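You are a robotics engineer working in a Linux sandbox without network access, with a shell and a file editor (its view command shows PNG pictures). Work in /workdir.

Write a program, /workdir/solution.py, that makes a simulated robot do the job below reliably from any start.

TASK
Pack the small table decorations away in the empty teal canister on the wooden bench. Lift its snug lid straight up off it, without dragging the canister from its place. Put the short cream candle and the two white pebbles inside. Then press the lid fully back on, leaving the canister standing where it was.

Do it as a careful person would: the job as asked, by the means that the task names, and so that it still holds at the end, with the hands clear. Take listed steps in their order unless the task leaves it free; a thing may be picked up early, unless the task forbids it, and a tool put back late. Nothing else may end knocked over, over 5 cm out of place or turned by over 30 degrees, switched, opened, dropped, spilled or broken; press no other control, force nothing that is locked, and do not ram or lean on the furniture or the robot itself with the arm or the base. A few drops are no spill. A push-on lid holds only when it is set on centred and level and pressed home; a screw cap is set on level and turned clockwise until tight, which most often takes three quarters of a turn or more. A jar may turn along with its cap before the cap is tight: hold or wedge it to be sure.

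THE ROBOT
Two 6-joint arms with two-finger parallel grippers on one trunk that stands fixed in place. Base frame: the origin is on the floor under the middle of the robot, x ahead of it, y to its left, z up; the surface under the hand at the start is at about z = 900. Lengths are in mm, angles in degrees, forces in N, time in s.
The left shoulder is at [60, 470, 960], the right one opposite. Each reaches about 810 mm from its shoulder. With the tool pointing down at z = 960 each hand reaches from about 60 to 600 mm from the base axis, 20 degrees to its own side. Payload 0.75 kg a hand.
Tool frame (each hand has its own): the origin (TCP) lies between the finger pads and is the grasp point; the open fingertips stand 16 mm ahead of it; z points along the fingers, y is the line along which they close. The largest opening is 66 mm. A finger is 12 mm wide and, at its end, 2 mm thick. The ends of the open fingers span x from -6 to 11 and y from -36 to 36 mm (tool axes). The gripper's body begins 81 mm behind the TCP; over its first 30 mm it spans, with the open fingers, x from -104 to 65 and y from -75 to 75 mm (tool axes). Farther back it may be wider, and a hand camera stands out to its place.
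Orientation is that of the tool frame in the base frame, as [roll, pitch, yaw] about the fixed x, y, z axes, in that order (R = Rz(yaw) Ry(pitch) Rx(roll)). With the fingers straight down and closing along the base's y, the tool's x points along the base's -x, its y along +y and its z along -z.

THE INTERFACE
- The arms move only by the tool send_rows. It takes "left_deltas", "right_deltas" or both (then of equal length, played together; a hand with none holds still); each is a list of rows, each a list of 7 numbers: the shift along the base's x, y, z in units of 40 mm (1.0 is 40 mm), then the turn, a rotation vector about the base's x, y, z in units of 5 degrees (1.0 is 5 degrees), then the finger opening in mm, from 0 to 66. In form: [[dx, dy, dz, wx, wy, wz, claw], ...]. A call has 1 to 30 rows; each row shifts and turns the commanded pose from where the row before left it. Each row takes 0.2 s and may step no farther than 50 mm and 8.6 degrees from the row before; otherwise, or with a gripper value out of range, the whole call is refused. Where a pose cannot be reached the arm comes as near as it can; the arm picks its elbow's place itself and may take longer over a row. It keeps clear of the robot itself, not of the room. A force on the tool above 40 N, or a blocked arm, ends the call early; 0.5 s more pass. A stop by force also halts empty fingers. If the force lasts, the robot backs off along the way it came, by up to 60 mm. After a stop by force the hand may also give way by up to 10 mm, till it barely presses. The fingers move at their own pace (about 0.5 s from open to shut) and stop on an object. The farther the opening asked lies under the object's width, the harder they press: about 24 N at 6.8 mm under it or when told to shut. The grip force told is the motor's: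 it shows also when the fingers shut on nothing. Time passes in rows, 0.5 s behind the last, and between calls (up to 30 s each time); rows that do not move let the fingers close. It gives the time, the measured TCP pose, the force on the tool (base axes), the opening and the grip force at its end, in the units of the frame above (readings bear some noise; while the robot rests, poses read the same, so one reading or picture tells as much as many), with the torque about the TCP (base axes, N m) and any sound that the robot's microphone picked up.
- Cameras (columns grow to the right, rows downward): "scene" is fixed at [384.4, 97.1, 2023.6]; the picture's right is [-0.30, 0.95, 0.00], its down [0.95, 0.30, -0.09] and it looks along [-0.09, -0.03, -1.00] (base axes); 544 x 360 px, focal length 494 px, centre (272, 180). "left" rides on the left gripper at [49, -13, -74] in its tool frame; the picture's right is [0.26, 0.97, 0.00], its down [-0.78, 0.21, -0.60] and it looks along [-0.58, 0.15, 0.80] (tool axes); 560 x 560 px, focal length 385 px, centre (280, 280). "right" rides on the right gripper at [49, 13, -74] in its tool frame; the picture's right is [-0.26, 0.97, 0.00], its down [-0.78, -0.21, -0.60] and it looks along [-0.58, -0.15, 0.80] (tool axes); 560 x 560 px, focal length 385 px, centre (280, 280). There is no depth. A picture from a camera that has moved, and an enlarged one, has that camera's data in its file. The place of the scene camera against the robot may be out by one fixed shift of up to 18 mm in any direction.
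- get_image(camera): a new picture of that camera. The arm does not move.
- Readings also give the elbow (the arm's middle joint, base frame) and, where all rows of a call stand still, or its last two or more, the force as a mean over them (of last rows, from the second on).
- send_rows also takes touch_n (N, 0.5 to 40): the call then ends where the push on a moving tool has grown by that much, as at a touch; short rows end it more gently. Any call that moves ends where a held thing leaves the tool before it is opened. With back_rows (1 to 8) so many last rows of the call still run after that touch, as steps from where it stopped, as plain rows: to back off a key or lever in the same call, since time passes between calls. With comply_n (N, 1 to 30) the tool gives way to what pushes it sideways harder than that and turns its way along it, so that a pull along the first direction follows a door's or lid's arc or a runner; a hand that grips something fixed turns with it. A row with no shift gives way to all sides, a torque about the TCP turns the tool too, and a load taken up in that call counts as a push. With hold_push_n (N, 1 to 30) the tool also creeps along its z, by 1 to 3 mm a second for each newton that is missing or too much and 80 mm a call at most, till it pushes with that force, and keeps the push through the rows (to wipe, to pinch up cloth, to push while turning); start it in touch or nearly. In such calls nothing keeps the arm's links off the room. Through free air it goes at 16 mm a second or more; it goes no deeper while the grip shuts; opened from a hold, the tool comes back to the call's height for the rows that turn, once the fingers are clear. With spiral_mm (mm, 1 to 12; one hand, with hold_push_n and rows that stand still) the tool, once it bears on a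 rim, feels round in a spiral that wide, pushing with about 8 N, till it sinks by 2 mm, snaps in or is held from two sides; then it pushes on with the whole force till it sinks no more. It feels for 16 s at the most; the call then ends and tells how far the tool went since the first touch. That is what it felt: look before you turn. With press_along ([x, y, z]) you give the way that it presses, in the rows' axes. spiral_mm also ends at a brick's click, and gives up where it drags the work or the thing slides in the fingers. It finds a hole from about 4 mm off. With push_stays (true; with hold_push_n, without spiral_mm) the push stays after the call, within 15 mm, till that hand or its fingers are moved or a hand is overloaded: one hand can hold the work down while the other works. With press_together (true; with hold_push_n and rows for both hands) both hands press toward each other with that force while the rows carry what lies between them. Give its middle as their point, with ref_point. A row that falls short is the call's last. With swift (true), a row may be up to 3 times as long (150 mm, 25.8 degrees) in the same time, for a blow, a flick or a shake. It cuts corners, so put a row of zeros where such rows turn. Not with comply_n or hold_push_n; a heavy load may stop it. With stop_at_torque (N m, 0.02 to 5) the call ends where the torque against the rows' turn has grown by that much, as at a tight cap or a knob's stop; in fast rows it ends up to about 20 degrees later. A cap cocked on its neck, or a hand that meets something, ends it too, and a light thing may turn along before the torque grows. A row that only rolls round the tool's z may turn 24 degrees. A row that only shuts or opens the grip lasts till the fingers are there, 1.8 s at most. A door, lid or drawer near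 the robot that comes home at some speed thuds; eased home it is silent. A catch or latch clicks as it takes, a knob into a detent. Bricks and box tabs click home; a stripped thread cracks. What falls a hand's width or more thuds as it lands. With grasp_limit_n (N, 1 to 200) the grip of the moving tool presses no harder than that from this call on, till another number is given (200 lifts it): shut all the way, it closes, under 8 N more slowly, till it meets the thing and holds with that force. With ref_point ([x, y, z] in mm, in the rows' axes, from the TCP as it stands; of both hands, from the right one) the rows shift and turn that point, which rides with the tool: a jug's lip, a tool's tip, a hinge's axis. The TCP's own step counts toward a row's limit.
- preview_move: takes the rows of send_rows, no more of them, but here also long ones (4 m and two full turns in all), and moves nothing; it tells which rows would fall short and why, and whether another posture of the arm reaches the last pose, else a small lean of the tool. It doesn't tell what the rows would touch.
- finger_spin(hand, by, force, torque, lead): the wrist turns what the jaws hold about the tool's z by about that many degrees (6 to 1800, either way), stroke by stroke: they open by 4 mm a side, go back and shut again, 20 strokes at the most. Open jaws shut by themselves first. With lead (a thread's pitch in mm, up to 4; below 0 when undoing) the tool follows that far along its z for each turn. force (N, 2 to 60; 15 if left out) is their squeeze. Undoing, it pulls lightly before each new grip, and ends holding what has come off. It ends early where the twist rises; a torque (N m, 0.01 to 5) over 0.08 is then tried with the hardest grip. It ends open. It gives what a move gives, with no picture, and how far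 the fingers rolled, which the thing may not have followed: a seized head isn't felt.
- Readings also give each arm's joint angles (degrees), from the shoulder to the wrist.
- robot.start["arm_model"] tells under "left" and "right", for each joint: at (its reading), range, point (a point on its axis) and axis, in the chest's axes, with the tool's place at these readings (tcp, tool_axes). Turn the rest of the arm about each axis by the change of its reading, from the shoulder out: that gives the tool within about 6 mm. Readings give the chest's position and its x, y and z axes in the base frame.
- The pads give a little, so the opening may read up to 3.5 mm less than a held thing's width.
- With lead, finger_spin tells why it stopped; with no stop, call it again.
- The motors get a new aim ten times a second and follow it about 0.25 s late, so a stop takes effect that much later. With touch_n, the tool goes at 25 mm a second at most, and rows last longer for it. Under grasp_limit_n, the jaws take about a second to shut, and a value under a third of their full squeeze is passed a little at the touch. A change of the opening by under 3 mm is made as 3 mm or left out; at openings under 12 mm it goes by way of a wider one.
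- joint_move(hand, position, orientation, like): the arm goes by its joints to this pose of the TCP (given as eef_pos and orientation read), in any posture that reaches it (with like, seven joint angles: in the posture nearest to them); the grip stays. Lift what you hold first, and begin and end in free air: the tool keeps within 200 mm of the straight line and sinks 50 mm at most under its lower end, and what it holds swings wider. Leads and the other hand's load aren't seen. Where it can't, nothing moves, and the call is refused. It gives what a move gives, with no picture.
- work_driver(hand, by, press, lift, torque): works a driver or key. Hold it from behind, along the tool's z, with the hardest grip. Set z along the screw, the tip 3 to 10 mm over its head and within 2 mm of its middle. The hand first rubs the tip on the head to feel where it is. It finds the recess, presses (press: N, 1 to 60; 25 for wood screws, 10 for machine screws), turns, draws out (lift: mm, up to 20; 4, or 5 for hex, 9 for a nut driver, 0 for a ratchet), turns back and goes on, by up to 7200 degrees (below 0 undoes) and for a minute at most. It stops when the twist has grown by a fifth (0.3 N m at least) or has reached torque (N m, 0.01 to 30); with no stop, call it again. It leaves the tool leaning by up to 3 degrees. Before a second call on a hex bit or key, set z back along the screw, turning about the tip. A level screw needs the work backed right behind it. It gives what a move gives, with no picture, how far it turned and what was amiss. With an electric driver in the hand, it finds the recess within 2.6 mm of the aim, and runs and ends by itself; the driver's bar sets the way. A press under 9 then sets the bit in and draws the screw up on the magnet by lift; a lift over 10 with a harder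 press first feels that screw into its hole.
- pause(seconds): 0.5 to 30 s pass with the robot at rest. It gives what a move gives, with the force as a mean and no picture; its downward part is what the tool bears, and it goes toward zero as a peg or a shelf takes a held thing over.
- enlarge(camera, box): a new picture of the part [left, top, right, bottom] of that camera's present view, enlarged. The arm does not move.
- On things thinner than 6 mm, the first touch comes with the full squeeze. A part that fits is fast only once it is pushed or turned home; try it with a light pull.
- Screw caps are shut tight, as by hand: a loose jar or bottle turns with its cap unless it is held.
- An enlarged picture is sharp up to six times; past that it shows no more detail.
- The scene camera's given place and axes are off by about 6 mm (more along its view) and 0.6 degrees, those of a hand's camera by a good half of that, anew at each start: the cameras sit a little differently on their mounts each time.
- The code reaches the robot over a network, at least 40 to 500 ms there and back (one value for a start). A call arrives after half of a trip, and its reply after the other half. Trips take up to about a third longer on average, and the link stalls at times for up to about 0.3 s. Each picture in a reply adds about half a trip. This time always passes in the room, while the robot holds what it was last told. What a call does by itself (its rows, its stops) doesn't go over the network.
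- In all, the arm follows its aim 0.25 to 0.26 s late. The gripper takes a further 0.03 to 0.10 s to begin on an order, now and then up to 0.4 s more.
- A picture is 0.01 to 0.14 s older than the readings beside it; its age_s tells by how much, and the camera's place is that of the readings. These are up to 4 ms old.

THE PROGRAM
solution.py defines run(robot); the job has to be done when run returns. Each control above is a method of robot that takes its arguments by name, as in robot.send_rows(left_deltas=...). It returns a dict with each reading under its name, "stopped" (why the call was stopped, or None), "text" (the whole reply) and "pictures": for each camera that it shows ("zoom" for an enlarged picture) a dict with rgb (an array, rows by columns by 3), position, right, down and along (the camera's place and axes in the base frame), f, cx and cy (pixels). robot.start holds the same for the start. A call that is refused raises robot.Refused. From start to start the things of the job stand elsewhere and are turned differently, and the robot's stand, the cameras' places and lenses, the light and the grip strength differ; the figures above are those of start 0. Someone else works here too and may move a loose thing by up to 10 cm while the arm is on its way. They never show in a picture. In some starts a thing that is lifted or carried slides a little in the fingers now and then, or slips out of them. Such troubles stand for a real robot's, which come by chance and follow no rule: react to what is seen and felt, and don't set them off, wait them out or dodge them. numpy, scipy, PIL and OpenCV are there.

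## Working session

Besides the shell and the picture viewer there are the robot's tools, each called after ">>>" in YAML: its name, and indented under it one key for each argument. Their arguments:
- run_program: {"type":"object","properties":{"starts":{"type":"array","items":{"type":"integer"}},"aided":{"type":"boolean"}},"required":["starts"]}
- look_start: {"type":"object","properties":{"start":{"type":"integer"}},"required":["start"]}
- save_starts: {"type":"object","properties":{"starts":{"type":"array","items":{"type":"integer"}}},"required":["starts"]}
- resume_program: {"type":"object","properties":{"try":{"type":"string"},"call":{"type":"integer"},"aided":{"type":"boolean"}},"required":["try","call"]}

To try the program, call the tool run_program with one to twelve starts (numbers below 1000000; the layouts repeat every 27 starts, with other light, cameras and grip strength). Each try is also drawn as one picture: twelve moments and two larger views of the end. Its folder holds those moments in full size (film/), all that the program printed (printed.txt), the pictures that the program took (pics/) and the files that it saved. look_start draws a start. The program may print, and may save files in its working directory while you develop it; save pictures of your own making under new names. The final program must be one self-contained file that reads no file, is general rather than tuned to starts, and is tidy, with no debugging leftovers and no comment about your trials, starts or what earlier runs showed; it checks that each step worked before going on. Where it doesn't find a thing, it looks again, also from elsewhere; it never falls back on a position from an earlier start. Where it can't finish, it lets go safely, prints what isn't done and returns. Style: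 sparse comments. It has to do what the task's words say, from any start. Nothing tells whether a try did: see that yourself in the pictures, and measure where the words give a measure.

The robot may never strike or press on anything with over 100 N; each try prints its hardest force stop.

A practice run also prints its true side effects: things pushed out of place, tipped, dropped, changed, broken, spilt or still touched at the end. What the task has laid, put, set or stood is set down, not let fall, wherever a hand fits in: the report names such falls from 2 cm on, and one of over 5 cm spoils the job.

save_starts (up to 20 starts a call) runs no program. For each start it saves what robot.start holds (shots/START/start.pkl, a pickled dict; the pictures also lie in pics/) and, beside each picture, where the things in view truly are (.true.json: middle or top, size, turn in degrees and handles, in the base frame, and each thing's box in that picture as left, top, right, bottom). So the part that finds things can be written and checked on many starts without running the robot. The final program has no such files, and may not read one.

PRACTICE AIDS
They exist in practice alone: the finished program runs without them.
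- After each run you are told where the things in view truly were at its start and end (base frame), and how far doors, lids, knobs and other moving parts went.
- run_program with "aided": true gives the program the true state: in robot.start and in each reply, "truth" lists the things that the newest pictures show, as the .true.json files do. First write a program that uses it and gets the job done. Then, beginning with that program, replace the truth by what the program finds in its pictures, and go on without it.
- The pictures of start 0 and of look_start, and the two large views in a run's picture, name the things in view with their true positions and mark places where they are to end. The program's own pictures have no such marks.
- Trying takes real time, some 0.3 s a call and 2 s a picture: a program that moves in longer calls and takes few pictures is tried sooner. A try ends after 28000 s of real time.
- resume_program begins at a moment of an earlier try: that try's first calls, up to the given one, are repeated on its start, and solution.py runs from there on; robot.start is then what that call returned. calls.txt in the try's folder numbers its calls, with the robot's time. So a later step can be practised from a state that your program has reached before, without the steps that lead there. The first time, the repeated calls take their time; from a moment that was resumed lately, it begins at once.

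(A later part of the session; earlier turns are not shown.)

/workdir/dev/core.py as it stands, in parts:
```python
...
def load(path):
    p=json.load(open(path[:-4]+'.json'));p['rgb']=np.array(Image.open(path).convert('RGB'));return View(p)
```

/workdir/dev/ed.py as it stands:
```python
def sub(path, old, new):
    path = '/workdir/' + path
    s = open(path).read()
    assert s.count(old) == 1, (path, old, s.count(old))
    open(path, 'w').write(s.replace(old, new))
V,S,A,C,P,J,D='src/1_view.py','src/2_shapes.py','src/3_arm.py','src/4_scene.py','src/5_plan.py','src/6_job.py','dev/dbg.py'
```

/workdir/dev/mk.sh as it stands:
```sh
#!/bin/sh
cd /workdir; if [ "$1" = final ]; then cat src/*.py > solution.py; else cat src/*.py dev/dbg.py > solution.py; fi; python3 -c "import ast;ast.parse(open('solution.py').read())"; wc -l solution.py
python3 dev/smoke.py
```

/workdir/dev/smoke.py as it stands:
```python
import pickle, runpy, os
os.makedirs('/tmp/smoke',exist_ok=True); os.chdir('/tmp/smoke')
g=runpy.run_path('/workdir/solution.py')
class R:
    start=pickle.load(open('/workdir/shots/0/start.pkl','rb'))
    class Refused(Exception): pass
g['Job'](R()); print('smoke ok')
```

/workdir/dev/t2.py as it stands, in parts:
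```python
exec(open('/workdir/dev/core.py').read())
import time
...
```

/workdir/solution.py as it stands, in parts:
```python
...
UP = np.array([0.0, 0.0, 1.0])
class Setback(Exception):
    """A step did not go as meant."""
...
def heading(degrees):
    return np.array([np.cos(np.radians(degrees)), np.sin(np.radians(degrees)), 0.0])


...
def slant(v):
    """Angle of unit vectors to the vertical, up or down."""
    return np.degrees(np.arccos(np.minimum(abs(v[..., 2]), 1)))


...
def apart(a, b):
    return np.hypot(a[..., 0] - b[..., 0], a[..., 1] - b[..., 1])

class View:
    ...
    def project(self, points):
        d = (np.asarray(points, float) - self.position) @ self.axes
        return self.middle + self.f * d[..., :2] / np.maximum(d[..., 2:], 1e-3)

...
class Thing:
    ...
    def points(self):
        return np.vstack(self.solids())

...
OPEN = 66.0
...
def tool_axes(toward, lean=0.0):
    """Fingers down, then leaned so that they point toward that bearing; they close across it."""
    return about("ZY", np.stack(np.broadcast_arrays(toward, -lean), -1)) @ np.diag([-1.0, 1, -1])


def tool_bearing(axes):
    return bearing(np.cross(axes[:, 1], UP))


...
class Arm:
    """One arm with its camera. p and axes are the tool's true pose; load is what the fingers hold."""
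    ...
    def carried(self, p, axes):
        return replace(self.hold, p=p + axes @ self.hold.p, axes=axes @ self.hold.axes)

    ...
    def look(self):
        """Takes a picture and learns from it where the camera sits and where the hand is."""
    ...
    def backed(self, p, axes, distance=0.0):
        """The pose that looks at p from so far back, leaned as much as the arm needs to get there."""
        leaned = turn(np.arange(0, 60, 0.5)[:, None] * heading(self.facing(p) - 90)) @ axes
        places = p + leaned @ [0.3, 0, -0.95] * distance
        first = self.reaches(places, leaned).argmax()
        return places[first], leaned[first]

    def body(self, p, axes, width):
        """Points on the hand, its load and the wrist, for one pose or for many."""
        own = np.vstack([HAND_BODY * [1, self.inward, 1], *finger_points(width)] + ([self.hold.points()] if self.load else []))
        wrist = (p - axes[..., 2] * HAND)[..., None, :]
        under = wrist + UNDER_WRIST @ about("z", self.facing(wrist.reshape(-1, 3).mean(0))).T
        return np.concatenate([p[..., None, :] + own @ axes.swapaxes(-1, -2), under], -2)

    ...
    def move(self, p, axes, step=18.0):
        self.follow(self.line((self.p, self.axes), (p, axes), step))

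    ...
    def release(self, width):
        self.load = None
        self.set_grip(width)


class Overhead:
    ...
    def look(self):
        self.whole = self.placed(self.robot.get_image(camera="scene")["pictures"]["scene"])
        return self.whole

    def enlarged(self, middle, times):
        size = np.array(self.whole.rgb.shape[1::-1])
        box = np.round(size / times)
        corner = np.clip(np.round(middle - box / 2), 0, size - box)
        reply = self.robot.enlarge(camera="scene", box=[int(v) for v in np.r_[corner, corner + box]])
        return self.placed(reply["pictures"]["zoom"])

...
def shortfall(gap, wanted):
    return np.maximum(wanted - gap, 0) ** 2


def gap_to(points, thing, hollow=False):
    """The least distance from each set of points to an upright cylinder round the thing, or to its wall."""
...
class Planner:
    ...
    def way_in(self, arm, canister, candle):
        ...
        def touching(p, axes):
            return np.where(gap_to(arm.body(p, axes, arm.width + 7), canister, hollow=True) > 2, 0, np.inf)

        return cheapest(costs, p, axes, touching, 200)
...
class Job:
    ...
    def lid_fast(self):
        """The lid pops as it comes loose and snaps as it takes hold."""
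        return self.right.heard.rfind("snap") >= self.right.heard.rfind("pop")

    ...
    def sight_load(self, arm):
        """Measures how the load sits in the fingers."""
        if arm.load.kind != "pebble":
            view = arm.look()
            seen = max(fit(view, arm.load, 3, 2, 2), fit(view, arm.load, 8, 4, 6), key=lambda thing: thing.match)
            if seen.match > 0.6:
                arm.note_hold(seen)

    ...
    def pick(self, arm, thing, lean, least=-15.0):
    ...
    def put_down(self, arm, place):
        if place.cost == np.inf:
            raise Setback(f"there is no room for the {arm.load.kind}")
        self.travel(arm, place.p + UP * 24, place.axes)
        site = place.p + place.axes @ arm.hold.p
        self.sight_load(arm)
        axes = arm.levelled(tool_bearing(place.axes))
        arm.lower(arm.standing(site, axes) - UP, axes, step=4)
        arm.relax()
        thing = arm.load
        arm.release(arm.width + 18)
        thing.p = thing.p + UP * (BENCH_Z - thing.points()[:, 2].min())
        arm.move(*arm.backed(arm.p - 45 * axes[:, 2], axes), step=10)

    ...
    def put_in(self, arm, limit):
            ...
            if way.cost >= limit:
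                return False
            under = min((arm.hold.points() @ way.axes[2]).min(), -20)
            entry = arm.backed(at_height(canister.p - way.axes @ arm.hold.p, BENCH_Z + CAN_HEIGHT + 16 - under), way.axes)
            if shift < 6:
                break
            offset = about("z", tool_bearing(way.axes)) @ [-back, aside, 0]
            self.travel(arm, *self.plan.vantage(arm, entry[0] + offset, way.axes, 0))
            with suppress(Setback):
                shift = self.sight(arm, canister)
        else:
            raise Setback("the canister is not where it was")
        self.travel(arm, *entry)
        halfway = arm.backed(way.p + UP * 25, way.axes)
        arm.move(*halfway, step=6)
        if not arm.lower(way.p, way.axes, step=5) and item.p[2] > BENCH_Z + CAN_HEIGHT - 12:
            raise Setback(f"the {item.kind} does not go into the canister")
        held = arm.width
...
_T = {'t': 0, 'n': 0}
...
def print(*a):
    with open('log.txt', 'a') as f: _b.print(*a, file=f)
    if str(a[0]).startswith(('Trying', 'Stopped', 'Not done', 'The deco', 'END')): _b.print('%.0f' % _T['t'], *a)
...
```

>>> run_program:
  starts: [9,11,16,18]

```text
start 9: the program ran to its end; ended at 418 s after 275 calls; force stops 0; side effects: none; picture: runs/024_start9/film.png
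truly, at the start (base frame, mm): candle middle [586.0, 216.0, 934.0], turned -89.0 degrees; pebble middle [457.0, 81.0, 910.0], turned 156.0 degrees; pebble middle [538.0, 61.0, 911.0], turned -82.0 degrees; lid middle [489.0, -142.0, 1043.0], turned -71.0 degrees
truly, at the end (base frame, mm): canister middle [489.0, -143.0, 967.0], turned -71.0 degrees; candle middle [510.0, -153.0, 938.0], turned -168.0 degrees; pebble middle [488.0, -118.0, 914.0], turned 101.0 degrees; pebble middle [473.0, -147.0, 918.0], turned -135.0 degrees; lid middle [489.0, -143.0, 1043.0], turned -60.0 degrees
57 Trying again: the candle is not where it was.
418 The decorations are packed and the lid is on.
418 END t 418.2 cpu 45

start 11: the program ran to its end; ended at 341 s after 207 calls; force stops 0; side effects: none; picture: runs/024_start11/film.png
truly, at the start (base frame, mm): canister middle [417.0, -125.0, 967.0], turned 132.0 degrees; candle middle [413.0, 311.0, 934.0], turned -47.0 degrees; pebble middle [403.0, 44.0, 910.0], turned -160.0 degrees; pebble middle [320.0, 53.0, 911.0], turned 146.0 degrees; lid middle [417.0, -125.0, 1043.0], turned 132.0 degrees; ramekin middle [640.0, -500.0, 923.0], turned -90.0 degrees; dip dish middle [630.0, 620.0, 915.0], turned -90.0 degrees; sponge middle [640.0, -630.0, 916.0]
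truly, at the end (base frame, mm): canister middle [417.0, -125.0, 967.0], turned 132.0 degrees; candle middle [435.0, -136.0, 938.0], turned -147.0 degrees; lid middle [417.0, -125.0, 1043.0], turned 131.0 degrees; ramekin middle [640.0, -500.0, 923.0], turned -90.0 degrees; sponge middle [640.0, -630.0, 916.0]; dip dish middle [630.0, 620.0, 915.0], turned -90.0 degrees
341 The decorations are packed and the lid is on.
341 END t 341.1 cpu 35

start 16: the program ran to its end; ended at 292 s after 174 calls; force stops 0; side effects: none; picture: runs/024_start16/film.png
truly, at the start (base frame, mm): canister middle [335.0, -55.0, 967.0], turned 27.0 degrees; candle middle [432.0, 146.0, 934.0], turned 174.0 degrees; pebble middle [488.0, 20.0, 910.0], turned -127.0 degrees; pebble middle [358.0, 83.0, 911.0], turned -1.0 degrees; fifth drink can ring pull middle [595.0, 652.0, 1014.0], turned to -0.0 degrees (shut 0.0, open 100.0); dip dish middle [580.0, 520.0, 915.0], turned -90.0 degrees; drink can middle [590.0, 650.0, 958.0], turned -70.0 degrees; ramekin middle [590.0, -600.0, 923.0], turned -90.0 degrees; lid middle [335.0, -55.0, 1043.0], turned 27.0 degrees
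truly, at the end (base frame, mm): canister middle [332.0, -57.0, 967.0], turned 30.0 degrees; candle middle [326.0, -83.0, 938.0], turned 98.0 degrees; pebble middle [360.0, -41.0, 916.0], turned 74.0 degrees; pebble middle [334.0, -30.0, 915.0], turned -127.0 degrees; ramekin middle [590.0, -600.0, 923.0], turned -90.0 degrees; lid middle [332.0, -57.0, 1043.0], turned 28.0 degrees; dinner plate middle [650.0, 320.0, 912.0], turned -90.0 degrees
truly, parts that move: fifth drink can ring pull turns from 0 (shut) to 100 (open) degrees: -0 at the start, -0 to -0 on the way, -0 at the end
292 The decorations are packed and the lid is on.
292 END t 291.8 cpu 31

start 18: the program ran to its end; ended at 367 s after 236 calls; force stops 0; side effects: none; picture: runs/024_start18/film.png
truly, at the start (base frame, mm): canister middle [394.0, -168.0, 967.0], turned -95.0 degrees; candle middle [465.0, 250.0, 934.0], turned 117.0 degrees; pebble middle [392.0, 12.0, 910.0], turned 151.0 degrees; pebble middle [404.0, 143.0, 911.0], turned -106.0 degrees; lid middle [394.0, -168.0, 1043.0], turned -95.0 degrees; dip dish middle [630.0, 570.0, 915.0], turned -90.0 degrees; ramekin middle [640.0, -550.0, 923.0], turned -90.0 degrees; fifth drink can ring pull middle [645.0, 702.0, 1014.0], turned to -0.0 degrees (shut 0.0, open 100.0)
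truly, at the end (base frame, mm): canister middle [393.0, -168.0, 967.0], turned -95.0 degrees; candle middle [411.0, -181.0, 938.0], turned 32.0 degrees; pebble middle [368.0, -181.0, 914.0], turned -121.0 degrees; pebble middle [415.0, -143.0, 918.0], turned -29.0 degrees; lid middle [393.0, -168.0, 1043.0], turned -86.0 degrees; ramekin middle [640.0, -550.0, 923.0], turned -90.0 degrees
truly, parts that move: fifth drink can ring pull turns from 0 (shut) to 100 (open) degrees: -0 at the start, -0 to -0 on the way, -0 at the end
367 The decorations are packed and the lid is on.
367 END t 366.9 cpu 36
```

```bash
cd /workdir && grep -E "canister \[|lid \[|lower|way_in|held#" runs/024_start16/log.txt | cut -c1-170; grep -h "held#" runs/024_*/log.txt | cut -c1-140
```

```text
   0.0 survey lid [ 345.2  -60.4 1021. ] m0.98 | canister [345.2 -60.4 900. ] m0.00 | candle [443.4 143.5 930. ] m1.00 | pebble [367.8  79.4 910.5] m1.00 yaw175 sz[35.2 2
  13.7   sight#1 right lid [ 344.7  -59.4 1021.7] m1.00 d [-0.5  1.   0.7] reg[ 1.   2.  -0.3]
  17.0   sight#2 right lid [ 344.5  -59.6 1022.9] m0.98 d [-0.2 -0.2  1.2] reg[ 0.2  0.2 -1.7]
  26.2    lower to [ 344.8  -58.9 1072.8] off [ 0.5  1.1 -0.4] 1097.4 1096.8 1091.9 1085.4 1081.6 1076.6 1072.4
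  38.1   held#3 lid [ 366.6 -249.9  922.2] m0.94 dhold [ 0.4 -0.1  1.8] tilt [-0.2  0.1  0. ]  reg[ 0.2  0.2 -0.7]
  45.2    lower to [ 366.9 -248.7  949. ] off [-0.2 -0.1  0.8] 967.6 964.0 959.8 956.1 953.2 949.8
  54.4 survey lid [ 365.5 -251.   900. ] m0.95 | canister [345.1 -60.6 900. ] m1.00 | candle [443.4 143.5 930. ] m1.00 | pebble [367.8  79.4 910.5] m1.00 yaw175 sz[35.1 2
  73.5    lower to [440.  146.3 955.8] off [ 0.1 -0.3  0.2] 979.5 974.8 972.2 967.9 964.1 959.5 956.0
  77.2   held#6 candle [442.3 141.8 956.6] m0.99 dhold [-2.  -0.2  1.1] tilt [-0.4 -0.   0.2]  reg[-0.3 -0.1 -0.2]
  77.2 way_in c9.9 p[ 339.6  -77.4 1025.9] swing-44 lean32 item[ -7.2 -21.3 101.4]
  84.7   sight#7 left canister [344.5 -60.1 899.2] m0.53 d [-0.6  0.5 -0.8] reg[ 1.2 -0.8  1. ]
  84.7 way_in c9.0 p[ 337.7  -80.7 1023.4] swing-44 lean32 item[ -8.5 -25.1  99.7]
  97.2    lower to [ 337.7  -80.7 1023.4] off [ 0.1 -1.   0.1] 1043.0 1042.8 1037.1 1027.5 1026.6 1023.5
 111.0 survey lid [ 365.5 -251.   900. ] m0.95 | canister [342.2 -62.6 900. ] m0.94 | pebble [367.6  79.3 910.5] m1.00 yaw173 sz[35.1 29.6] | pebble [499.   15.6 910.5] m
 129.5    lower to [367.   80.4 921.2] off [-1.3  0.8  0. ] 947.1 941.7 937.8 933.6 928.8 926.3 921.3
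 133.3 way_in c14.2 p[ 365.   -70.3 1015.7] swing43 lean32 item[ 27.4  -9.1 105.8]
 140.3   sight#10 left canister [341.7 -62.  901.6] m0.95 d [-0.5  0.7  1.6] reg[-0.6  0.3  0.1]
 140.3 way_in c14.4 p[ 364.5  -69.6 1017.4] swing43 lean32 item[ 27.4  -9.1 105.8]
 151.8    lower to [ 364.5  -69.6 1017.4] off [-1.8 -0.3 -5.1] 1037.6 1037.1 1032.2 1025.2 1020.4 1012.3
 166.9 survey lid [ 365.5 -251.   900. ] m0.95 | canister [342.  -62.6 900. ] m0.78 | pebble [499.   15.6 910.5] m1.00 yaw57 sz[36.6 25.9]
 189.2    lower to [498.6  16.4 921.4] off [-0.6  0.4 -2. ] 949.7 946.8 943.3 941.6 933.1 929.1 926.9 919.4
 193.0 way_in c14.4 p[ 366.7  -70.8 1017.4] swing43 lean32 item[ 29.1  -9.7 109.5]
 200.3   sight#13 left canister [341.2 -62.4 901.9] m1.00 d [-0.8  0.2  1.9] reg[-0.1  0.2  0.1]
 200.3 way_in c14.8 p[ 365.9  -70.6 1019.4] swing43 lean32 item[ 29.1  -9.7 109.5]
 211.0    lower to [ 365.9  -70.6 1019.4] off [ 0.3 -0.7 -2.7] 1034.9 1033.1 1024.6 1025.4 1016.6
 226.3 survey lid [ 365.5 -251.   900. ] m0.95 | canister [342.1 -62.7 900. ] m0.90
 233.2   sight#14 right canister [341.3 -62.4 901.6] m1.00 d [-0.8  0.3  1.6] reg[-0.1  0.2  0.6]
 235.3   sight#15 right canister [341.8 -62.1 902.2] m0.98 d [0.6 0.4 0.6] reg[-0.1 -0.   0.2]
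 239.5   sight#16 right lid [ 365.5 -250.2  899.2] m1.00 d [ 0.   0.8 -0.8] reg[ 0.2 -0.6 -0.4]
 242.2   sight#17 right lid [ 365.3 -250.8  899.8] m0.99 d [-0.3 -0.6  0.6] reg[ 0.2  0.1 -0.3]
 251.2    lower to [ 365.9 -250.3  949.7] off [ 0.5  0.1 -0.2] 977.6 972.1 968.8 964.2 958.9 954.8 949.5
 262.6   held#18 lid [ 341.4  -61.7 1058.7] m0.90 dhold [-0.6 -0.2  0.6] tilt [-0.1 -0.1  0. ]  reg[-0.  -0.   0.3]
 272.9    lower to [ 341.8  -61.8 1076.5] off [0.3 0.2 0.4] 1097.2 1093.8 1090.7 1088.1 1083.7 1081.2 1080.1 1076.8
 285.1   sight#19 right lid [ 341.6  -61.4 1022.1] m0.97 d [0.1 0.8 0. ] reg[-0.1 -0.   0.1]
  38.8   held#3 lid [ 428.5 -330.4  921. ] m1.00 dhold [-0.7 -0.5 -0.6] tilt [ 0.1  0.2 -0. ]  reg[-1.3 -0.9 -2. ]
  76.5   held#6 candle [428.5 299.6 955.3] m0.97 dhold [-0.5 -0.   0.6] tilt [-0.2 -1.2  0.1]  reg[-0.3  0.1  0.8]
  81.8   held#7 candle [493.1  19.6 955.1] m0.99 dhold [-0.  -0.1  0.1] tilt [ 0. -0. -0.]  reg[ 3.  -1.4  0.5]
 130.6   held#10 candle [489.6  18.6 958.5] m0.96 dhold [ 1.1 -0.2  2.1] tilt [-0.5 -2.2  0.3]  reg[-0.1 -0.1  0.4]
 313.3   held#22 lid [ 429.  -139.4 1060.8] m0.98 dhold [ 0.1 -0.4  0.1] tilt [ 0.2 -0.1 -0. ]  reg[-0.  0.  0.]
  38.1   held#3 lid [ 366.6 -249.9  922.2] m0.94 dhold [ 0.4 -0.1  1.8] tilt [-0.2  0.1  0. ]  reg[ 0.2  0.2 -0.7]
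  77.2   held#6 candle [442.3 141.8 956.6] m0.99 dhold [-2.  -0.2  1.1] tilt [-0.4 -0.   0.2]  reg[-0.3 -0.1 -0.2]
 262.6   held#18 lid [ 341.4  -61.7 1058.7] m0.90 dhold [-0.6 -0.2  0.6] tilt [-0.1 -0.1  0. ]  reg[-0.  -0.   0.3]
  36.1   held#3 lid [ 432.9 -348.8  922.4] m1.00 dhold [ 0.6 -0.5  0.8] tilt [-0.  -0.1  0. ]  reg[ 1.1  1.6 -1.4]
  71.5   held#6 candle [480.6 266.6 956.6] m1.00 dhold [0.3 0.1 0.6] tilt [ 0.4 -1.2 -0.2]  reg[ 0.1 -0.1  0.6]
  77.2   held#7 candle [470.3  -0.3 969.2] m0.99 dhold [ 0.4  0.1 -0. ] tilt [-0.9 -1.4  0.5]  reg[ 0.4 -0.9  0.4]
 126.2   held#10 candle [470.6  -2.6 956.6] m1.00 dhold [ 0.3 -0.3  1. ] tilt [ 0.4 -2.4 -0.2]  reg[0.  0.2 0.8]
 340.9   held#24 lid [ 411.  -159.8 1061. ] m1.00 dhold [-0.4 -0.3  0.4] tilt [ 0.1 -0.4  0. ]  reg[-0. -0. -0.]
  31.7   held#3 lid [ 483.9 -345.5  921.6] m0.90 dhold [-0.3 -0.5  0.1] tilt [-0.4 -0.2  0.1]  reg[-1.3 -1.1 -1.2]
  98.2   held#8 candle [579.6 293.4 961.1] m0.84 dhold [ 0.3  0.1 -3.3] tilt [ 0.1 -2.  -0.1]  reg[-0.2  0.2 -0. ]
 108.1   held#9 candle [447.8  -1.4 942.9] m1.00 dhold [ 2.3 -0.1  9.2] tilt [-0.3  1.6  0.1]  reg[-0.   0.  -0.2]
 145.3   held#12 candle [449.4  -3.3 952.6] m1.00 dhold [-0.1 -0.2  0.9] tilt [ 0.1 -1.1 -0. ]  reg[ 0.5  0.  -0.8]
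 390.8   held#28 lid [ 487.3 -156.3 1059. ] m0.90 dhold [-0.1 -0.7 -0.1] tilt [-0.2 -0.   0.1]  reg[-0.1 -0.  -0. ]
```

```bash
cd /workdir && cat > /tmp/e.py <<'E'
import sys; sys.path.insert(0,'/workdir/dev')
from ed import *
sub(P,'''            return np.where(gap_to(arm.body(p, axes, arm.width + 7), canister, hollow=True) > 2, 0, np.inf)
''','''            gap = gap_to(arm.body(p, axes, arm.width + 7), canister, hollow=True)
            return np.where(gap > 2, shortfall(gap, 5.5) / 6, np.inf)
''')
sub(J,'''            with suppress(Setback):
''','''            self.sight_load(arm)
            with suppress(Setback):
''')
E
python3 /tmp/e.py; cat > dev/e15.py <<'E'

# experiment: knock the candle over first
_pack = Job.pack
def _pack1(self):
    Job.pack = _pack
    c = self.items[0]; arm = self.left
    self.pick(arm, c, 45, 30)
    tw = tool_bearing(arm.axes)
    arm.move(*arm.backed(arm.p + UP * 5 - heading(tw) * 20, tool_axes(tw, slant(arm.axes[:, 2]) - 52)), step=6)
    arm.move(arm.p - UP * (arm.load.points()[:, 2].min() - 906), arm.axes, step=4)
    arm.release(OPEN)
    arm.move(*arm.backed(arm.p + UP * 60, arm.axes))
    self.robot_pause(3)
    raise Setback('knocked over on purpose')
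Job.pack = _pack1
Job.robot_pause = lambda s, t: s.left.robot.pause(seconds=t)
E
dev/mk.sh && cat dev/e15.py >> solution.py
```

```text
1314 solution.py
smoke ok
```

>>> run_program:
  starts: [0,4,15,19]

```text
start 0: the program ran to its end; ended at 430 s after 246 calls; force stops 0; side effects: none; picture: runs/025_start0/film.png
truly, at the start (base frame, mm): canister middle [418.0, -47.0, 967.0], turned 51.0 degrees; candle middle [466.0, 338.0, 934.0], turned -105.0 degrees; pebble middle [391.0, 198.0, 910.0], turned 38.0 degrees; pebble middle [310.0, 74.0, 911.0], turned 123.0 degrees; ramekin middle [590.0, -500.0, 923.0], turned -90.0 degrees; dip dish middle [580.0, 620.0, 915.0], turned -90.0 degrees; sponge middle [590.0, -630.0, 916.0]; dinner plate middle [650.0, 420.0, 912.0], turned -90.0 degrees
truly, at the end (base frame, mm): canister middle [418.0, -47.0, 967.0], turned 51.0 degrees; pebble middle [455.0, -42.0, 917.0], turned 106.0 degrees; pebble middle [412.0, -12.0, 919.0], turned -156.0 degrees; ramekin middle [590.0, -500.0, 923.0], turned -90.0 degrees; dip dish middle [580.0, 620.0, 915.0], turned -90.0 degrees; sponge middle [590.0, -630.0, 916.0]; dinner plate middle [650.0, 420.0, 912.0], turned -90.0 degrees; lid middle [418.0, -47.0, 1043.0], turned 51.0 degrees
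110 Trying again: knocked over on purpose.
430 The decorations are packed and the lid is on.
430 END t 429.7 cpu 62

start 4: the program ran to its end; ended at 426 s after 211 calls; force stops 0; side effects: none; picture: runs/025_start4/film.png
truly, at the start (base frame, mm): canister middle [359.0, -47.0, 967.0], turned 82.0 degrees; candle middle [494.0, 245.0, 934.0], turned 8.0 degrees; pebble middle [498.0, 129.0, 910.0], turned -61.0 degrees; pebble middle [419.0, 267.0, 911.0], turned -174.0 degrees; ramekin middle [640.0, -500.0, 923.0], turned -90.0 degrees; dip dish middle [630.0, 620.0, 915.0], turned -90.0 degrees; lid middle [359.0, -47.0, 1043.0], turned 82.0 degrees; sponge middle [640.0, -630.0, 916.0]
truly, at the end (base frame, mm): canister middle [359.0, -46.0, 967.0], turned 81.0 degrees; candle middle [375.0, -43.0, 926.0], turned 58.0 degrees; pebble middle [342.0, -61.0, 914.0], turned -51.0 degrees; pebble middle [367.0, -81.0, 922.0], turned 2.0 degrees; ramekin middle [640.0, -500.0, 923.0], turned -90.0 degrees; sponge middle [640.0, -630.0, 916.0]; lid middle [359.0, -46.0, 1043.0], turned 83.0 degrees
119 Trying again: knocked over on purpose.
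425 The decorations are packed and the lid is on.
425 END t 425.3 cpu 50

start 15: the program ran to its end; ended at 458 s after 257 calls; force stops 0; side effects: none; picture: runs/025_start15/film.png
truly, at the start (base frame, mm): canister middle [338.0, -116.0, 967.0], turned -165.0 degrees; candle middle [417.0, 99.0, 934.0], turned -123.0 degrees; pebble middle [351.0, 71.0, 910.0], turned 40.0 degrees; pebble middle [435.0, 214.0, 911.0], turned -167.0 degrees; lid middle [338.0, -116.0, 1043.0], turned -165.0 degrees; ramekin middle [590.0, -550.0, 923.0], turned -90.0 degrees; dip dish middle [580.0, 570.0, 915.0], turned -90.0 degrees; fifth drink can ring pull middle [595.0, 702.0, 1014.0], turned to -0.0 degrees (shut 0.0, open 100.0); drink can middle [590.0, 700.0, 958.0], turned -70.0 degrees; sponge middle [590.0, -680.0, 916.0]; dinner plate middle [650.0, 370.0, 912.0], turned -90.0 degrees
truly, at the end (base frame, mm): canister middle [338.0, -117.0, 967.0], turned -166.0 degrees; pebble middle [319.0, -86.0, 919.0], turned -133.0 degrees; lid middle [338.0, -117.0, 1043.0], turned -176.0 degrees; dip dish middle [580.0, 570.0, 915.0], turned -90.0 degrees; ramekin middle [590.0, -550.0, 923.0], turned -90.0 degrees; drink can middle [590.0, 700.0, 958.0], turned -70.0 degrees; sponge middle [590.0, -680.0, 916.0]; dinner plate middle [650.0, 370.0, 912.0], turned -90.0 degrees
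truly, parts that move: fifth drink can ring pull turns from 0 (shut) to 100 (open) degrees: -0 at the start, -0 to -0 on the way, -0 at the end
97 Trying again: knocked over on purpose.
458 The decorations are packed and the lid is on.
458 END t 457.6 cpu 56

start 19: the program ran to its end; ended at 334 s after 182 calls; force stops 0; side effects: none; picture: runs/025_start19/film.png
truly, at the start (base frame, mm): canister middle [391.0, -173.0, 967.0], turned 72.0 degrees; candle middle [419.0, -8.0, 934.0], turned 56.0 degrees; pebble middle [403.0, 57.0, 910.0], turned 6.0 degrees; pebble middle [342.0, -53.0, 911.0], turned 37.0 degrees; lid middle [391.0, -173.0, 1043.0], turned 72.0 degrees; fifth drink can ring pull middle [646.0, 602.0, 1014.0], turned to -0.0 degrees (shut 0.0, open 100.0); dip dish middle [630.0, 470.0, 915.0], turned -90.0 degrees; drink can middle [640.0, 600.0, 958.0], turned -70.0 degrees
truly, at the end (base frame, mm): canister middle [391.0, -173.0, 967.0], turned 72.0 degrees; candle middle [407.0, -186.0, 938.0], turned -27.0 degrees; pebble middle [406.0, -148.0, 914.0], turned -160.0 degrees; pebble middle [375.0, -165.0, 918.0], turned 56.0 degrees; lid middle [391.0, -173.0, 1043.0], turned 83.0 degrees
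truly, parts that move: fifth drink can ring pull turns from 0 (shut) to 100 (open) degrees: -0 at the start, -0 to -0 on the way, -0 at the end
75 Trying again: the candle is not where it was.
334 The decorations are packed and the lid is on.
334 END t 333.6 cpu 45
```

```bash
cd /workdir && for s in 0 4 15; do echo == $s; grep -E "candle|way_in" runs/025_start$s/log.txt | cut -c1-150 | sed -n '5,24p'; done
```

```text
== 0
 101.2 pick left candle w42.7 c0.0 p[463.5 349.8 980.6] swing-0 lean45
 143.0 survey lid [ 396.4 -230.2  900. ] m0.95 | canister [417.5 -41.3 900. ] m1.00 | candle~ [450.4 351.  922. ] m1.00 | pebble [307.3  83.  910.5] m
 146.0   sight#6 left candle~ [449.9 351.3 923.3] m1.00 d [-0.4  0.3  1.3] reg[ 0.3 -0.1 -0.2]
 148.6   sight#7 left candle~ [450.6 350.7 923.1] m1.00 d [ 0.6 -0.7 -0.3] reg[-0.3  0.1 -0.1]
 161.5 pick left candle w42.7 c0.0 p[450.5 351.  960.2] swing0 lean30
 161.5   held#8 candle~ [453.2 350.2 948.2] m0.89 dhold [-2.8  0.1  1.4] tilt [-1.6 -0.2  0.9]  reg[-0.2  0.   0.1]
 161.5 way_in c15.8 p[ 421.2  -46.6 1029.3] swing0 lean32 item[  5.7  -8.1 117.3]
 171.0   held#9 candle~ [ 381.9    9.4 1086.9] m0.97 dhold [ 0.1 -0.  -0.2] tilt [-0.4  0.   0.1]  NOREG
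 171.0 way_in c15.9 p[ 421.1  -45.6 1029. ] swing0 lean32 item[  5.6  -7.9 117.5]
 223.8 way_in c15.0 p[ 415.6  -15.9 1015. ] swing43 lean28 item[ -1.9  27.6 105.6]
 229.9 way_in c15.2 p[ 415.5  -15.9 1016.9] swing43 lean28 item[ -1.9  27.6 105.6]
 277.9 way_in c20.1 p[ 437.   -58.2 1003.7] swing14 lean36 item[ 21.9 -18.6  94.9]
 329.2 way_in c13.4 p[415.5 -14.1 997.2] swing43 lean36 item[-2.1 30.  87.9]
 334.6 way_in c13.7 p[415.6 -14.1 999.2] swing43 lean36 item[-2.1 30.  87.9]
== 4
 109.0 pick left candle w42.5 c0.0 p[487.4 239.7 977.7] swing0 lean45
 128.0 survey lid [ 413.4 -245.3  900. ] m0.95 | canister [350.3 -58.2 900. ] m0.58 | candle~ [478.4 246.8 922. ] m0.78 | pebble [494.2 120.1 910.5] m
 138.4   sight#6 left candle~ [478.4 246.8 923.2] m1.00 d [-0.1  0.1  1.2] reg[ 0.1 -0.5 -0.4]
 141.9   sight#7 left candle~ [478.9 247.1 923. ] m1.00 d [ 0.5  0.3 -0.2] reg[ 0.4 -0.5 -0.4]
 158.6 pick left candle w42.5 c0.0 p[478.1 245.5 957. ] swing0 lean30
 158.6   held#8 candle~ [479.9 244.9 945.6] m1.00 dhold [-0.7  0.2  1.8] tilt [-0.6  0.6  0.5]  reg[-0.3  0.1  0.9]
 158.6 way_in c14.2 p[ 358.6  -63.  1029.3] swing30 lean32 item[ 10.7  -5.9 117.1]
 169.4   held#9 candle~ [ 299.4  -29.4 1085.7] m1.00 dhold [ 0.1 -0.1 -0.1] tilt [-0.   0.1  0.1]  reg[-0.9 -2.   2.1]
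 169.4 way_in c14.1 p[ 360.1  -62.9 1028.3] swing30 lean32 item[ 10.6  -5.8 117.1]
 231.9 way_in c15.7 p[ 343.6  -84.3 1002.1] swing-43 lean36 item[ -7.4 -28.3  92.1]
 239.0 way_in c16.5 p[ 346.2  -84.3 1004. ] swing-43 lean36 item[ -7.3 -28.4  92.1]
 300.6 way_in c18.3 p[ 345.3  -79.3 1023.1] swing-43 lean36 item[ -6.8 -26.3 113.3]
 311.5 way_in c20.0 p[ 353.9  -82.3 1014.5] swing-29 lean32 item[  0.4 -29.  102.3]
== 15
  76.1   sight#6 left candle [432.7  16.7 930.4] m0.97 d [ 0.4  0.  -0.6] reg[ 2.4 -0.3  1.9]
  89.7 pick left candle w42.6 c0.0 p[427.   20.6 977. ] swing0 lean45
 107.6 survey lid [ 345.1 -316.1  900. ] m1.00 | canister [ 343.9 -127.2  900. ] m1.00 | candle~ [427.   16.5 922. ] m0.97 | pebble [354.6  62.3 910.5
 117.3   sight#7 left candle~ [426.9  16.5 922. ] m1.00 d [-0.1  0.  -0. ] reg[0.5 0.1 0.7]
 120.4   sight#8 left candle~ [427.1  16.4 922.1] m1.00 d [ 0.2 -0.1  0.1] reg[-0.   0.2 -0.3]
 134.2 pick left candle w42.8 c0.0 p[424.1  18.  956.2] swing-0 lean30
 134.2   held#9 candle~ [425.8  16.  945.2] m0.95 dhold [-0.3  0.1  0.7] tilt [ 2.8  0.5 -2.1]  NOREG
 134.2 way_in cinf p[ 346.6 -125.9 1028.3] swing-90 lean0 item[  5.6   2.6 117.4]
 137.9   held#10 candle~ [446.1  22.1 944.7] m1.00 dhold [ 0.  0. -0.] tilt [ 0.2  0.  -0.2]  NOREG
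 164.4   sight#11 right candle~ [443.7  19.9 922.3] m1.00 d [-0.2 -0.   0.2] reg[-0.7  1.2  1.2]
 168.4   sight#12 right candle~ [443.7  20.2 921.9] m1.00 d [ 0.   0.3 -0.4] reg[-0.  -0.  -0.2]
 184.9 pick right candle w42.8 c0.0 p[442.   19.2 956.7] swing40 lean26
 184.9   held#13 candle~ [442.2  20.6 946.6] m1.00 dhold [ 0.2 -0.1  0.5] tilt [-0.3  0.3 -0.4]  NOREG
 184.9 way_in c13.3 p[ 353.3 -128.8 1027.1] swing-59 lean24 item[ 10.5  -1.8 116.8]
 194.7   held#14 candle~ [ 279.3 -116.7 1077.7] m0.97 dhold [ 0.3 -0.1  0. ] tilt [0.3 0.2 0.3]  reg[-2.8  1.4 -0.3]
 194.7 way_in c13.7 p[ 351.4 -128.7 1030. ] swing-59 lean24 item[ 10.2  -1.8 116.7]
 248.9 way_in c14.5 p[ 328.4 -105.8 1002.2] swing72 lean32 item[-17.   23.8  92.9]
 255.4 way_in c14.6 p[ 327.3 -106.1 1003.7] swing72 lean32 item[-17.1  23.8  92.9]
 305.3 way_in cinf p[ 346.9 -126.5 1028.3] swing-90 lean0 item[  5.8   2.7 118.4]
 358.2 way_in c15.3 p[ 330.1 -108.1 1014.3] swing72 lean24 item[-16.3  22.8 103.8]
```

View /workdir/runs/025_start15/film.png

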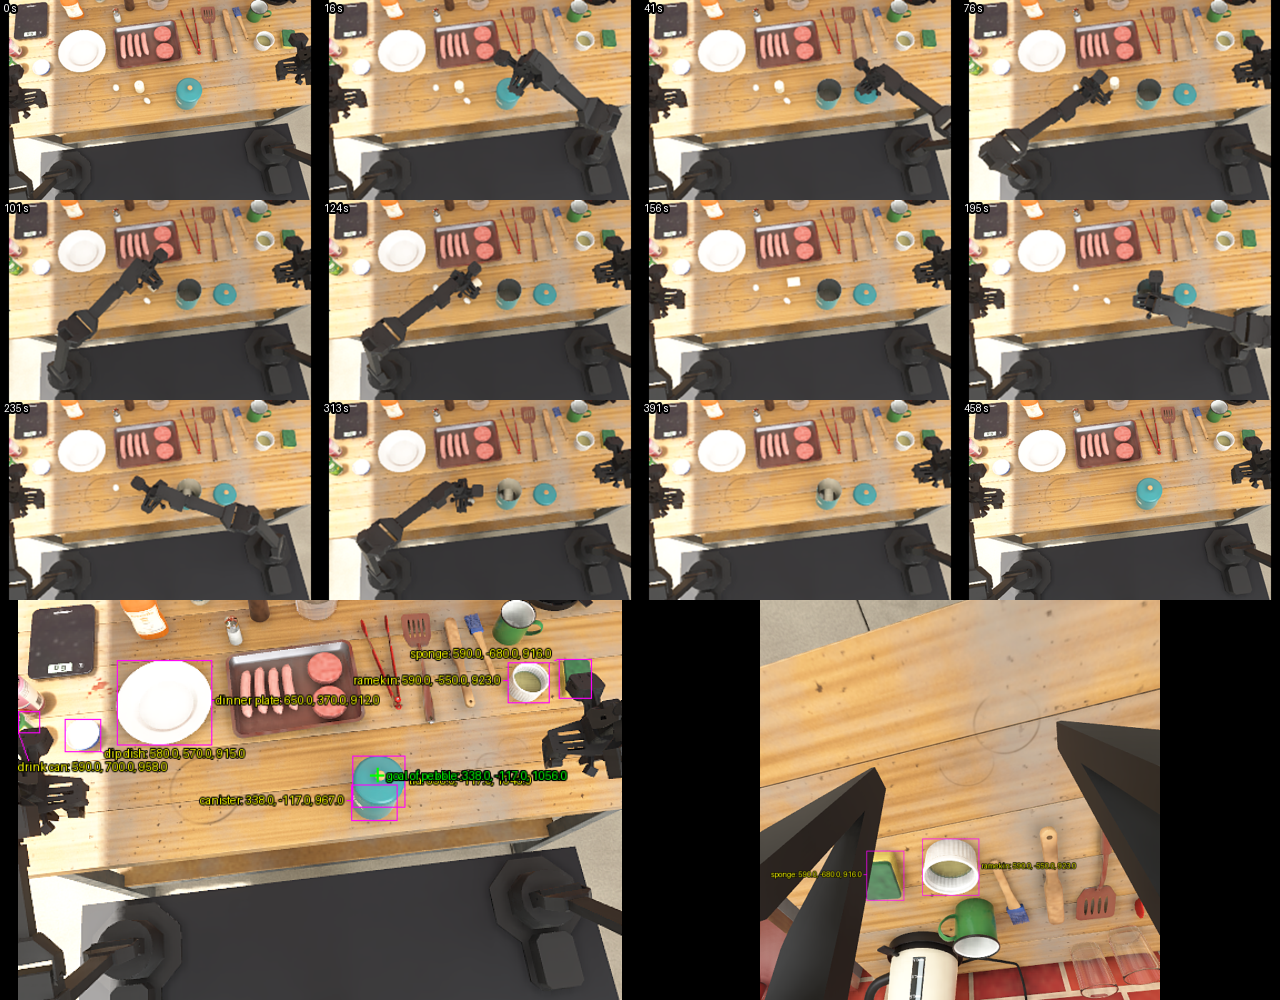

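```bash
cd /workdir && cat > dev/e16.py <<'E'

# experiment: the lid is dropped on its way
SETBACKS = 8
_DROPS = []
_f2 = Arm.follow
def _follow2(self, path):
    job = _T['job']
    if self.load and self.load.kind == 'lid' and _DROPS and len(path) > 6 and job.lid_fast() is False:
        d = [apart(self.carried(*q).p, job.canister.p) for q in path]
        if min(d) < _DROPS[0] < max(d):
            k = int(np.argmin(abs(np.array(d) - _DROPS.pop(0))))
            _f2(self, path[:k + 1])
            print('Trying: drop at', apart(self.load.p, job.canister.p), self.load.p)
            self.release(50)
            self.robot.pause(seconds=2)
            self.move(*self.backed(self.p + UP * 40, self.axes))
            _T['n'] += 1
            v = job.scene.enlarged(job.scene.whole.project(job.canister.p + [0, -60, 60]), 2.5)
            cv2.imwrite('drop%03d.jpg' % _T['n'], self.look().rgb[..., ::-1])
            raise Setback('dropped on purpose')
    _f2(self, path)
Arm.follow = _follow2
_do = Job.do
def _do2(self):
    _T['job'] = self; self.wanted = []
    r = np.random.default_rng()
    _DROPS.extend(r.permutation([15, 35, 60, 90])[:2])
    _do(self)
Job.do = _do2
E
dev/mk.sh && cat dev/e16.py >> solution.py
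```

```text
1314 solution.py
smoke ok
```

>>> run_program:
  starts: [0,4,15,19,9,10]

```text
start 0: the program ran to its end; ended at 429 s after 175 calls; force stops 0; side effects: none; picture: runs/026_start0/film.png
truly, at the start (base frame, mm): canister middle [418.0, -47.0, 967.0], turned 51.0 degrees; candle middle [466.0, 338.0, 934.0], turned -105.0 degrees; pebble middle [391.0, 198.0, 910.0], turned 38.0 degrees; pebble middle [310.0, 74.0, 911.0], turned 123.0 degrees; ramekin middle [590.0, -500.0, 923.0], turned -90.0 degrees; dip dish middle [580.0, 620.0, 915.0], turned -90.0 degrees; sponge middle [590.0, -630.0, 916.0]; dinner plate middle [650.0, 420.0, 912.0], turned -90.0 degrees
truly, at the end (base frame, mm): canister middle [418.0, -47.0, 967.0], turned 51.0 degrees; candle middle [466.0, 338.0, 934.0], turned -105.0 degrees; pebble middle [391.0, 198.0, 910.0], turned 38.0 degrees; pebble middle [310.0, 74.0, 911.0], turned 123.0 degrees; lid middle [368.0, -269.0, 923.0], turned 58.0 degrees; ramekin middle [590.0, -500.0, 923.0], turned -90.0 degrees; dip dish middle [580.0, 620.0, 915.0], turned -90.0 degrees; sponge middle [590.0, -630.0, 916.0]; dinner plate middle [650.0, 420.0, 912.0], turned -90.0 degrees; fifth drink can ring pull middle [595.0, 752.0, 1014.0], turned to -0.0 degrees (shut 0.0, open 100.0)
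truly, parts that move: fifth drink can ring pull turns from 0 (shut) to 100 (open) degrees: -0 at the start, -0 to -0 on the way, -0 at the end; sixth drink can ring pull turns from 0 (shut) to 100 (open) degrees: -0 at the start, -0 to -0 on the way, -0 at the end
32 Trying: drop at 16.829203610152792 [ 414.4  -57.3 1090.7]
39 Trying again: dropped on purpose.
87 Trying again: the lid is not where it was.
135 Trying again: the lid is not where it was.
182 Trying again: the lid is not where it was.
230 Trying again: the lid is not where it was.
280 Trying again: the lid is not where it was.
329 Trying again: the lid is not where it was.
380 Trying again: the lid is not to be seen.
422 Stopped: the lid is not where it was.
428 Not done: the lid is not pressed back on.
428 END t 428.5 cpu 74

start 4: the program ran to its end; ended at 255 s after 136 calls; force stops 0; side effects: canister/cap was dropped, not set down; picture: runs/026_start4/film.png
truly, at the start (base frame, mm): canister middle [359.0, -47.0, 967.0], turned 82.0 degrees; candle middle [494.0, 245.0, 934.0], turned 8.0 degrees; pebble middle [498.0, 129.0, 910.0], turned -61.0 degrees; pebble middle [419.0, 267.0, 911.0], turned -174.0 degrees; ramekin middle [640.0, -500.0, 923.0], turned -90.0 degrees; dip dish middle [630.0, 620.0, 915.0], turned -90.0 degrees; lid middle [359.0, -47.0, 1043.0], turned 82.0 degrees; sponge middle [640.0, -630.0, 916.0]
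truly, at the end (base frame, mm): canister middle [359.0, -47.0, 967.0], turned 83.0 degrees; candle middle [494.0, 245.0, 934.0], turned 8.0 degrees; pebble middle [498.0, 129.0, 910.0], turned -61.0 degrees; pebble middle [419.0, 267.0, 911.0], turned -174.0 degrees; ramekin middle [640.0, -500.0, 923.0], turned -90.0 degrees; sponge middle [640.0, -630.0, 916.0]; lid middle [359.0, -47.0, 1043.0], turned 163.0 degrees; dip dish middle [630.0, 620.0, 915.0], turned -90.0 degrees
43 Trying: drop at 86.48606203268969 [ 368.6 -142.2 1089.4]
50 Trying again: dropped on purpose.
103 Trying: drop at 35.75314530462048 [ 357.   -93.6 1087.7]
110 Trying again: dropped on purpose.
165 Trying again: the lid slipped out of the fingers.
255 The decorations are packed and the lid is on.
255 END t 254.9 cpu 20

start 15: the program ran to its end; ended at 421 s after 191 calls; force stops 0; side effects: none; picture: runs/026_start15/film.png
truly, at the start (base frame, mm): canister middle [338.0, -116.0, 967.0], turned -165.0 degrees; candle middle [417.0, 99.0, 934.0], turned -123.0 degrees; pebble middle [351.0, 71.0, 910.0], turned 40.0 degrees; pebble middle [435.0, 214.0, 911.0], turned -167.0 degrees; lid middle [338.0, -116.0, 1043.0], turned -165.0 degrees; ramekin middle [590.0, -550.0, 923.0], turned -90.0 degrees; dip dish middle [580.0, 570.0, 915.0], turned -90.0 degrees; fifth drink can ring pull middle [595.0, 702.0, 1014.0], turned to -0.0 degrees (shut 0.0, open 100.0); drink can middle [590.0, 700.0, 958.0], turned -70.0 degrees; sponge middle [590.0, -680.0, 916.0]; dinner plate middle [650.0, 370.0, 912.0], turned -90.0 degrees
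truly, at the end (base frame, mm): canister middle [337.0, -116.0, 967.0], turned -165.0 degrees; candle middle [417.0, 99.0, 934.0], turned -123.0 degrees; pebble middle [351.0, 71.0, 910.0], turned 40.0 degrees; pebble middle [435.0, 214.0, 911.0], turned -167.0 degrees; lid middle [341.0, -336.0, 922.0], turned 174.0 degrees; dip dish middle [580.0, 570.0, 915.0], turned -90.0 degrees; ramekin middle [590.0, -550.0, 923.0], turned -90.0 degrees; fifth drink can ring pull middle [595.0, 702.0, 1014.0], turned to -0.0 degrees (shut 0.0, open 100.0); drink can middle [590.0, 700.0, 958.0], turned -70.0 degrees; sponge middle [590.0, -680.0, 916.0]; dinner plate middle [650.0, 370.0, 912.0], turned -90.0 degrees
truly, parts that move: fifth drink can ring pull turns from 0 (shut) to 100 (open) degrees: -0 at the start, -0 to -0 on the way, -0 at the end; sixth drink can ring pull turns from 0 (shut) to 100 (open) degrees: -0 at the start, -0 to -0 on the way, -0 at the end
32 Trying: drop at 86.6979885027057 [ 343.5 -213.  1090. ]
38 Trying again: dropped on purpose.
91 Trying again: the lid is not to be seen.
138 Trying again: the lid is not to be seen.
184 Trying again: the lid is not to be seen.
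232 Trying again: the lid is not to be seen.
280 Trying again: the lid is not to be seen.
327 Trying again: the lid is not to be seen.
374 Trying again: the lid is not to be seen.
421 Stopped: the lid is not to be seen.
421 Not done: the lid is not pressed back on.
421 END t 421.2 cpu 77

start 19: the program ran to its end; ended at 445 s after 206 calls; force stops 0; side effects: canister/cap was dropped, not set down; picture: runs/026_start19/film.png
truly, at the start (base frame, mm): canister middle [391.0, -173.0, 967.0], turned 72.0 degrees; candle middle [419.0, -8.0, 934.0], turned 56.0 degrees; pebble middle [403.0, 57.0, 910.0], turned 6.0 degrees; pebble middle [342.0, -53.0, 911.0], turned 37.0 degrees; lid middle [391.0, -173.0, 1043.0], turned 72.0 degrees; fifth drink can ring pull middle [646.0, 602.0, 1014.0], turned to -0.0 degrees (shut 0.0, open 100.0); dip dish middle [630.0, 470.0, 915.0], turned -90.0 degrees; drink can middle [640.0, 600.0, 958.0], turned -70.0 degrees
truly, at the end (base frame, mm): canister middle [391.0, -173.0, 967.0], turned 72.0 degrees; candle middle [419.0, -8.0, 934.0], turned 56.0 degrees; pebble middle [403.0, 57.0, 910.0], turned 6.0 degrees; pebble middle [342.0, -53.0, 911.0], turned 37.0 degrees; lid middle [367.0, -359.0, 923.0], turned 97.0 degrees; fifth drink can ring pull middle [646.0, 602.0, 1014.0], turned to -0.0 degrees (shut 0.0, open 100.0); dip dish middle [630.0, 470.0, 915.0], turned -90.0 degrees; drink can middle [640.0, 600.0, 958.0], turned -70.0 degrees
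truly, parts that move: fifth drink can ring pull turns from 0 (shut) to 100 (open) degrees: -0 at the start, -0 to -0 on the way, -0 at the end; sixth drink can ring pull turns from 0 (shut) to 100 (open) degrees: -0 at the start, -0 to -0 on the way, -0 at the end
35 Trying: drop at 51.52164739291211 [ 401.6 -227.4 1091.1]
41 Trying again: dropped on purpose.
85 Trying: drop at 34.39171077061601 [ 397.4 -209.2 1084.4]
91 Trying again: dropped on purpose.
145 Trying again: the lid is not to be seen.
192 Trying again: the lid is not to be seen.
256 Trying again: the canister is not to be seen.
304 Trying again: the lid is not to be seen.
351 Trying again: the lid is not to be seen.
398 Trying again: the lid is not to be seen.
445 Stopped: the lid is not to be seen.
445 Not done: the lid is not pressed back on.
445 END t 445.0 cpu 73

start 9: the program ran to its end; ended at 367 s after 192 calls; force stops 0; side effects: none; picture: runs/026_start9/film.png
truly, at the start (base frame, mm): candle middle [586.0, 216.0, 934.0], turned -89.0 degrees; pebble middle [457.0, 81.0, 910.0], turned 156.0 degrees; pebble middle [538.0, 61.0, 911.0], turned -82.0 degrees; lid middle [489.0, -142.0, 1043.0], turned -71.0 degrees
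truly, at the end (base frame, mm): canister middle [489.0, -142.0, 967.0], turned -71.0 degrees; candle middle [586.0, 216.0, 934.0], turned -89.0 degrees; pebble middle [457.0, 81.0, 910.0], turned 156.0 degrees; pebble middle [538.0, 61.0, 911.0], turned -82.0 degrees; lid middle [476.0, -384.0, 923.0], turned 78.0 degrees
truly, parts that move: fifth drink can ring pull turns from 0 (shut) to 100 (open) degrees: -0 at the start, -0 to -0 on the way, -0 at the end
26 Trying: drop at 86.45295086445904 [ 485.2 -239.  1090.9]
31 Trying again: dropped on purpose.
78 Trying again: the lid is not to be seen.
119 Trying again: the lid is not to be seen.
160 Trying again: the lid is not to be seen.
201 Trying again: the lid is not to be seen.
242 Trying again: the lid is not to be seen.
284 Trying again: the lid is not to be seen.
326 Trying again: the lid is not to be seen.
367 Stopped: the lid is not to be seen.
367 Not done: the lid is not pressed back on.
367 END t 367.1 cpu 71

start 10: the program ran to its end; ended at 365 s after 193 calls; force stops 0; side effects: none; picture: runs/026_start10/film.png
truly, at the start (base frame, mm): canister middle [338.0, -68.0, 967.0], turned 112.0 degrees; candle middle [479.0, 272.0, 934.0], turned 61.0 degrees; pebble middle [411.0, 244.0, 910.0], turned 20.0 degrees; pebble middle [385.0, 332.0, 911.0], turned 72.0 degrees; lid middle [338.0, -68.0, 1043.0], turned 112.0 degrees; ramekin middle [590.0, -450.0, 923.0], turned -90.0 degrees; sponge middle [590.0, -580.0, 916.0]
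truly, at the end (base frame, mm): canister middle [338.0, -68.0, 967.0], turned 112.0 degrees; candle middle [479.0, 272.0, 934.0], turned 61.0 degrees; pebble middle [411.0, 244.0, 910.0], turned 20.0 degrees; pebble middle [385.0, 332.0, 911.0], turned 72.0 degrees; lid middle [396.0, -338.0, 923.0], turned -74.0 degrees; ramekin middle [590.0, -450.0, 923.0], turned -90.0 degrees; sponge middle [590.0, -580.0, 916.0]; dip dish middle [580.0, 670.0, 915.0], turned -90.0 degrees; dinner plate middle [650.0, 470.0, 912.0], turned -90.0 degrees
truly, parts that move: sixth drink can ring pull turns from 0 (shut) to 100 (open) degrees: -0 at the start, -0 to -0 on the way, -0 at the end
28 Trying: drop at 34.4875055347113 [ 323.6 -115.  1090.1]
33 Trying again: dropped on purpose.
80 Trying again: the lid is not to be seen.
120 Trying again: the lid is not to be seen.
161 Trying again: the lid is not to be seen.
202 Trying again: the lid is not to be seen.
243 Trying again: the lid is not to be seen.
284 Trying again: the lid is not to be seen.
325 Trying again: the lid is not to be seen.
365 Stopped: the lid is not to be seen.
365 Not done: the lid is not pressed back on.
365 END t 364.9 cpu 72
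```

```bash
cd /workdir && cat dev/cat.py; ls runs/026_start0/film | head -20; python3 - <<'E'
import cv2,numpy as np,glob
ims=[]
for s in (0,15,19,9,10,4):
    f=sorted(glob.glob(f'/workdir/runs/026_start{s}/film/*'))
    im=cv2.imread(f[len(f)//2]); ims.append(cv2.resize(im,(544,360)))
cv2.imwrite('/tmp/a.png',np.vstack([np.hstack(ims[:3]),np.hstack(ims[3:])]))
E
```

```text
import sys
from PIL import Image,ImageDraw
out=sys.argv[1];n=int(sys.argv[2]);fs=sys.argv[3:]
ims=[Image.open(f).convert('RGB') for f in fs]
w=max(i.width for i in ims);h=max(i.height for i in ims)
W=Image.new('RGB',(w*min(n,len(ims)),h*((len(ims)+n-1)//n)))
for k,i in enumerate(ims):
    ImageDraw.Draw(i).text((4,4),fs[k].split('/')[-1],fill='red');W.paste(i,(w*(k%n),h*(k//n)))
if W.width>1700: W=W.resize((1700,W.height*1700//W.width),Image.LANCZOS)
W.save(out)
00_0s.png
01_24s.png
02_46s.png
03_82s.png
04_110s.png
05_153s.png
06_189s.png
07_237s.png
08_304s.png
09_377s.png
10_382s.png
11_429s.png
```

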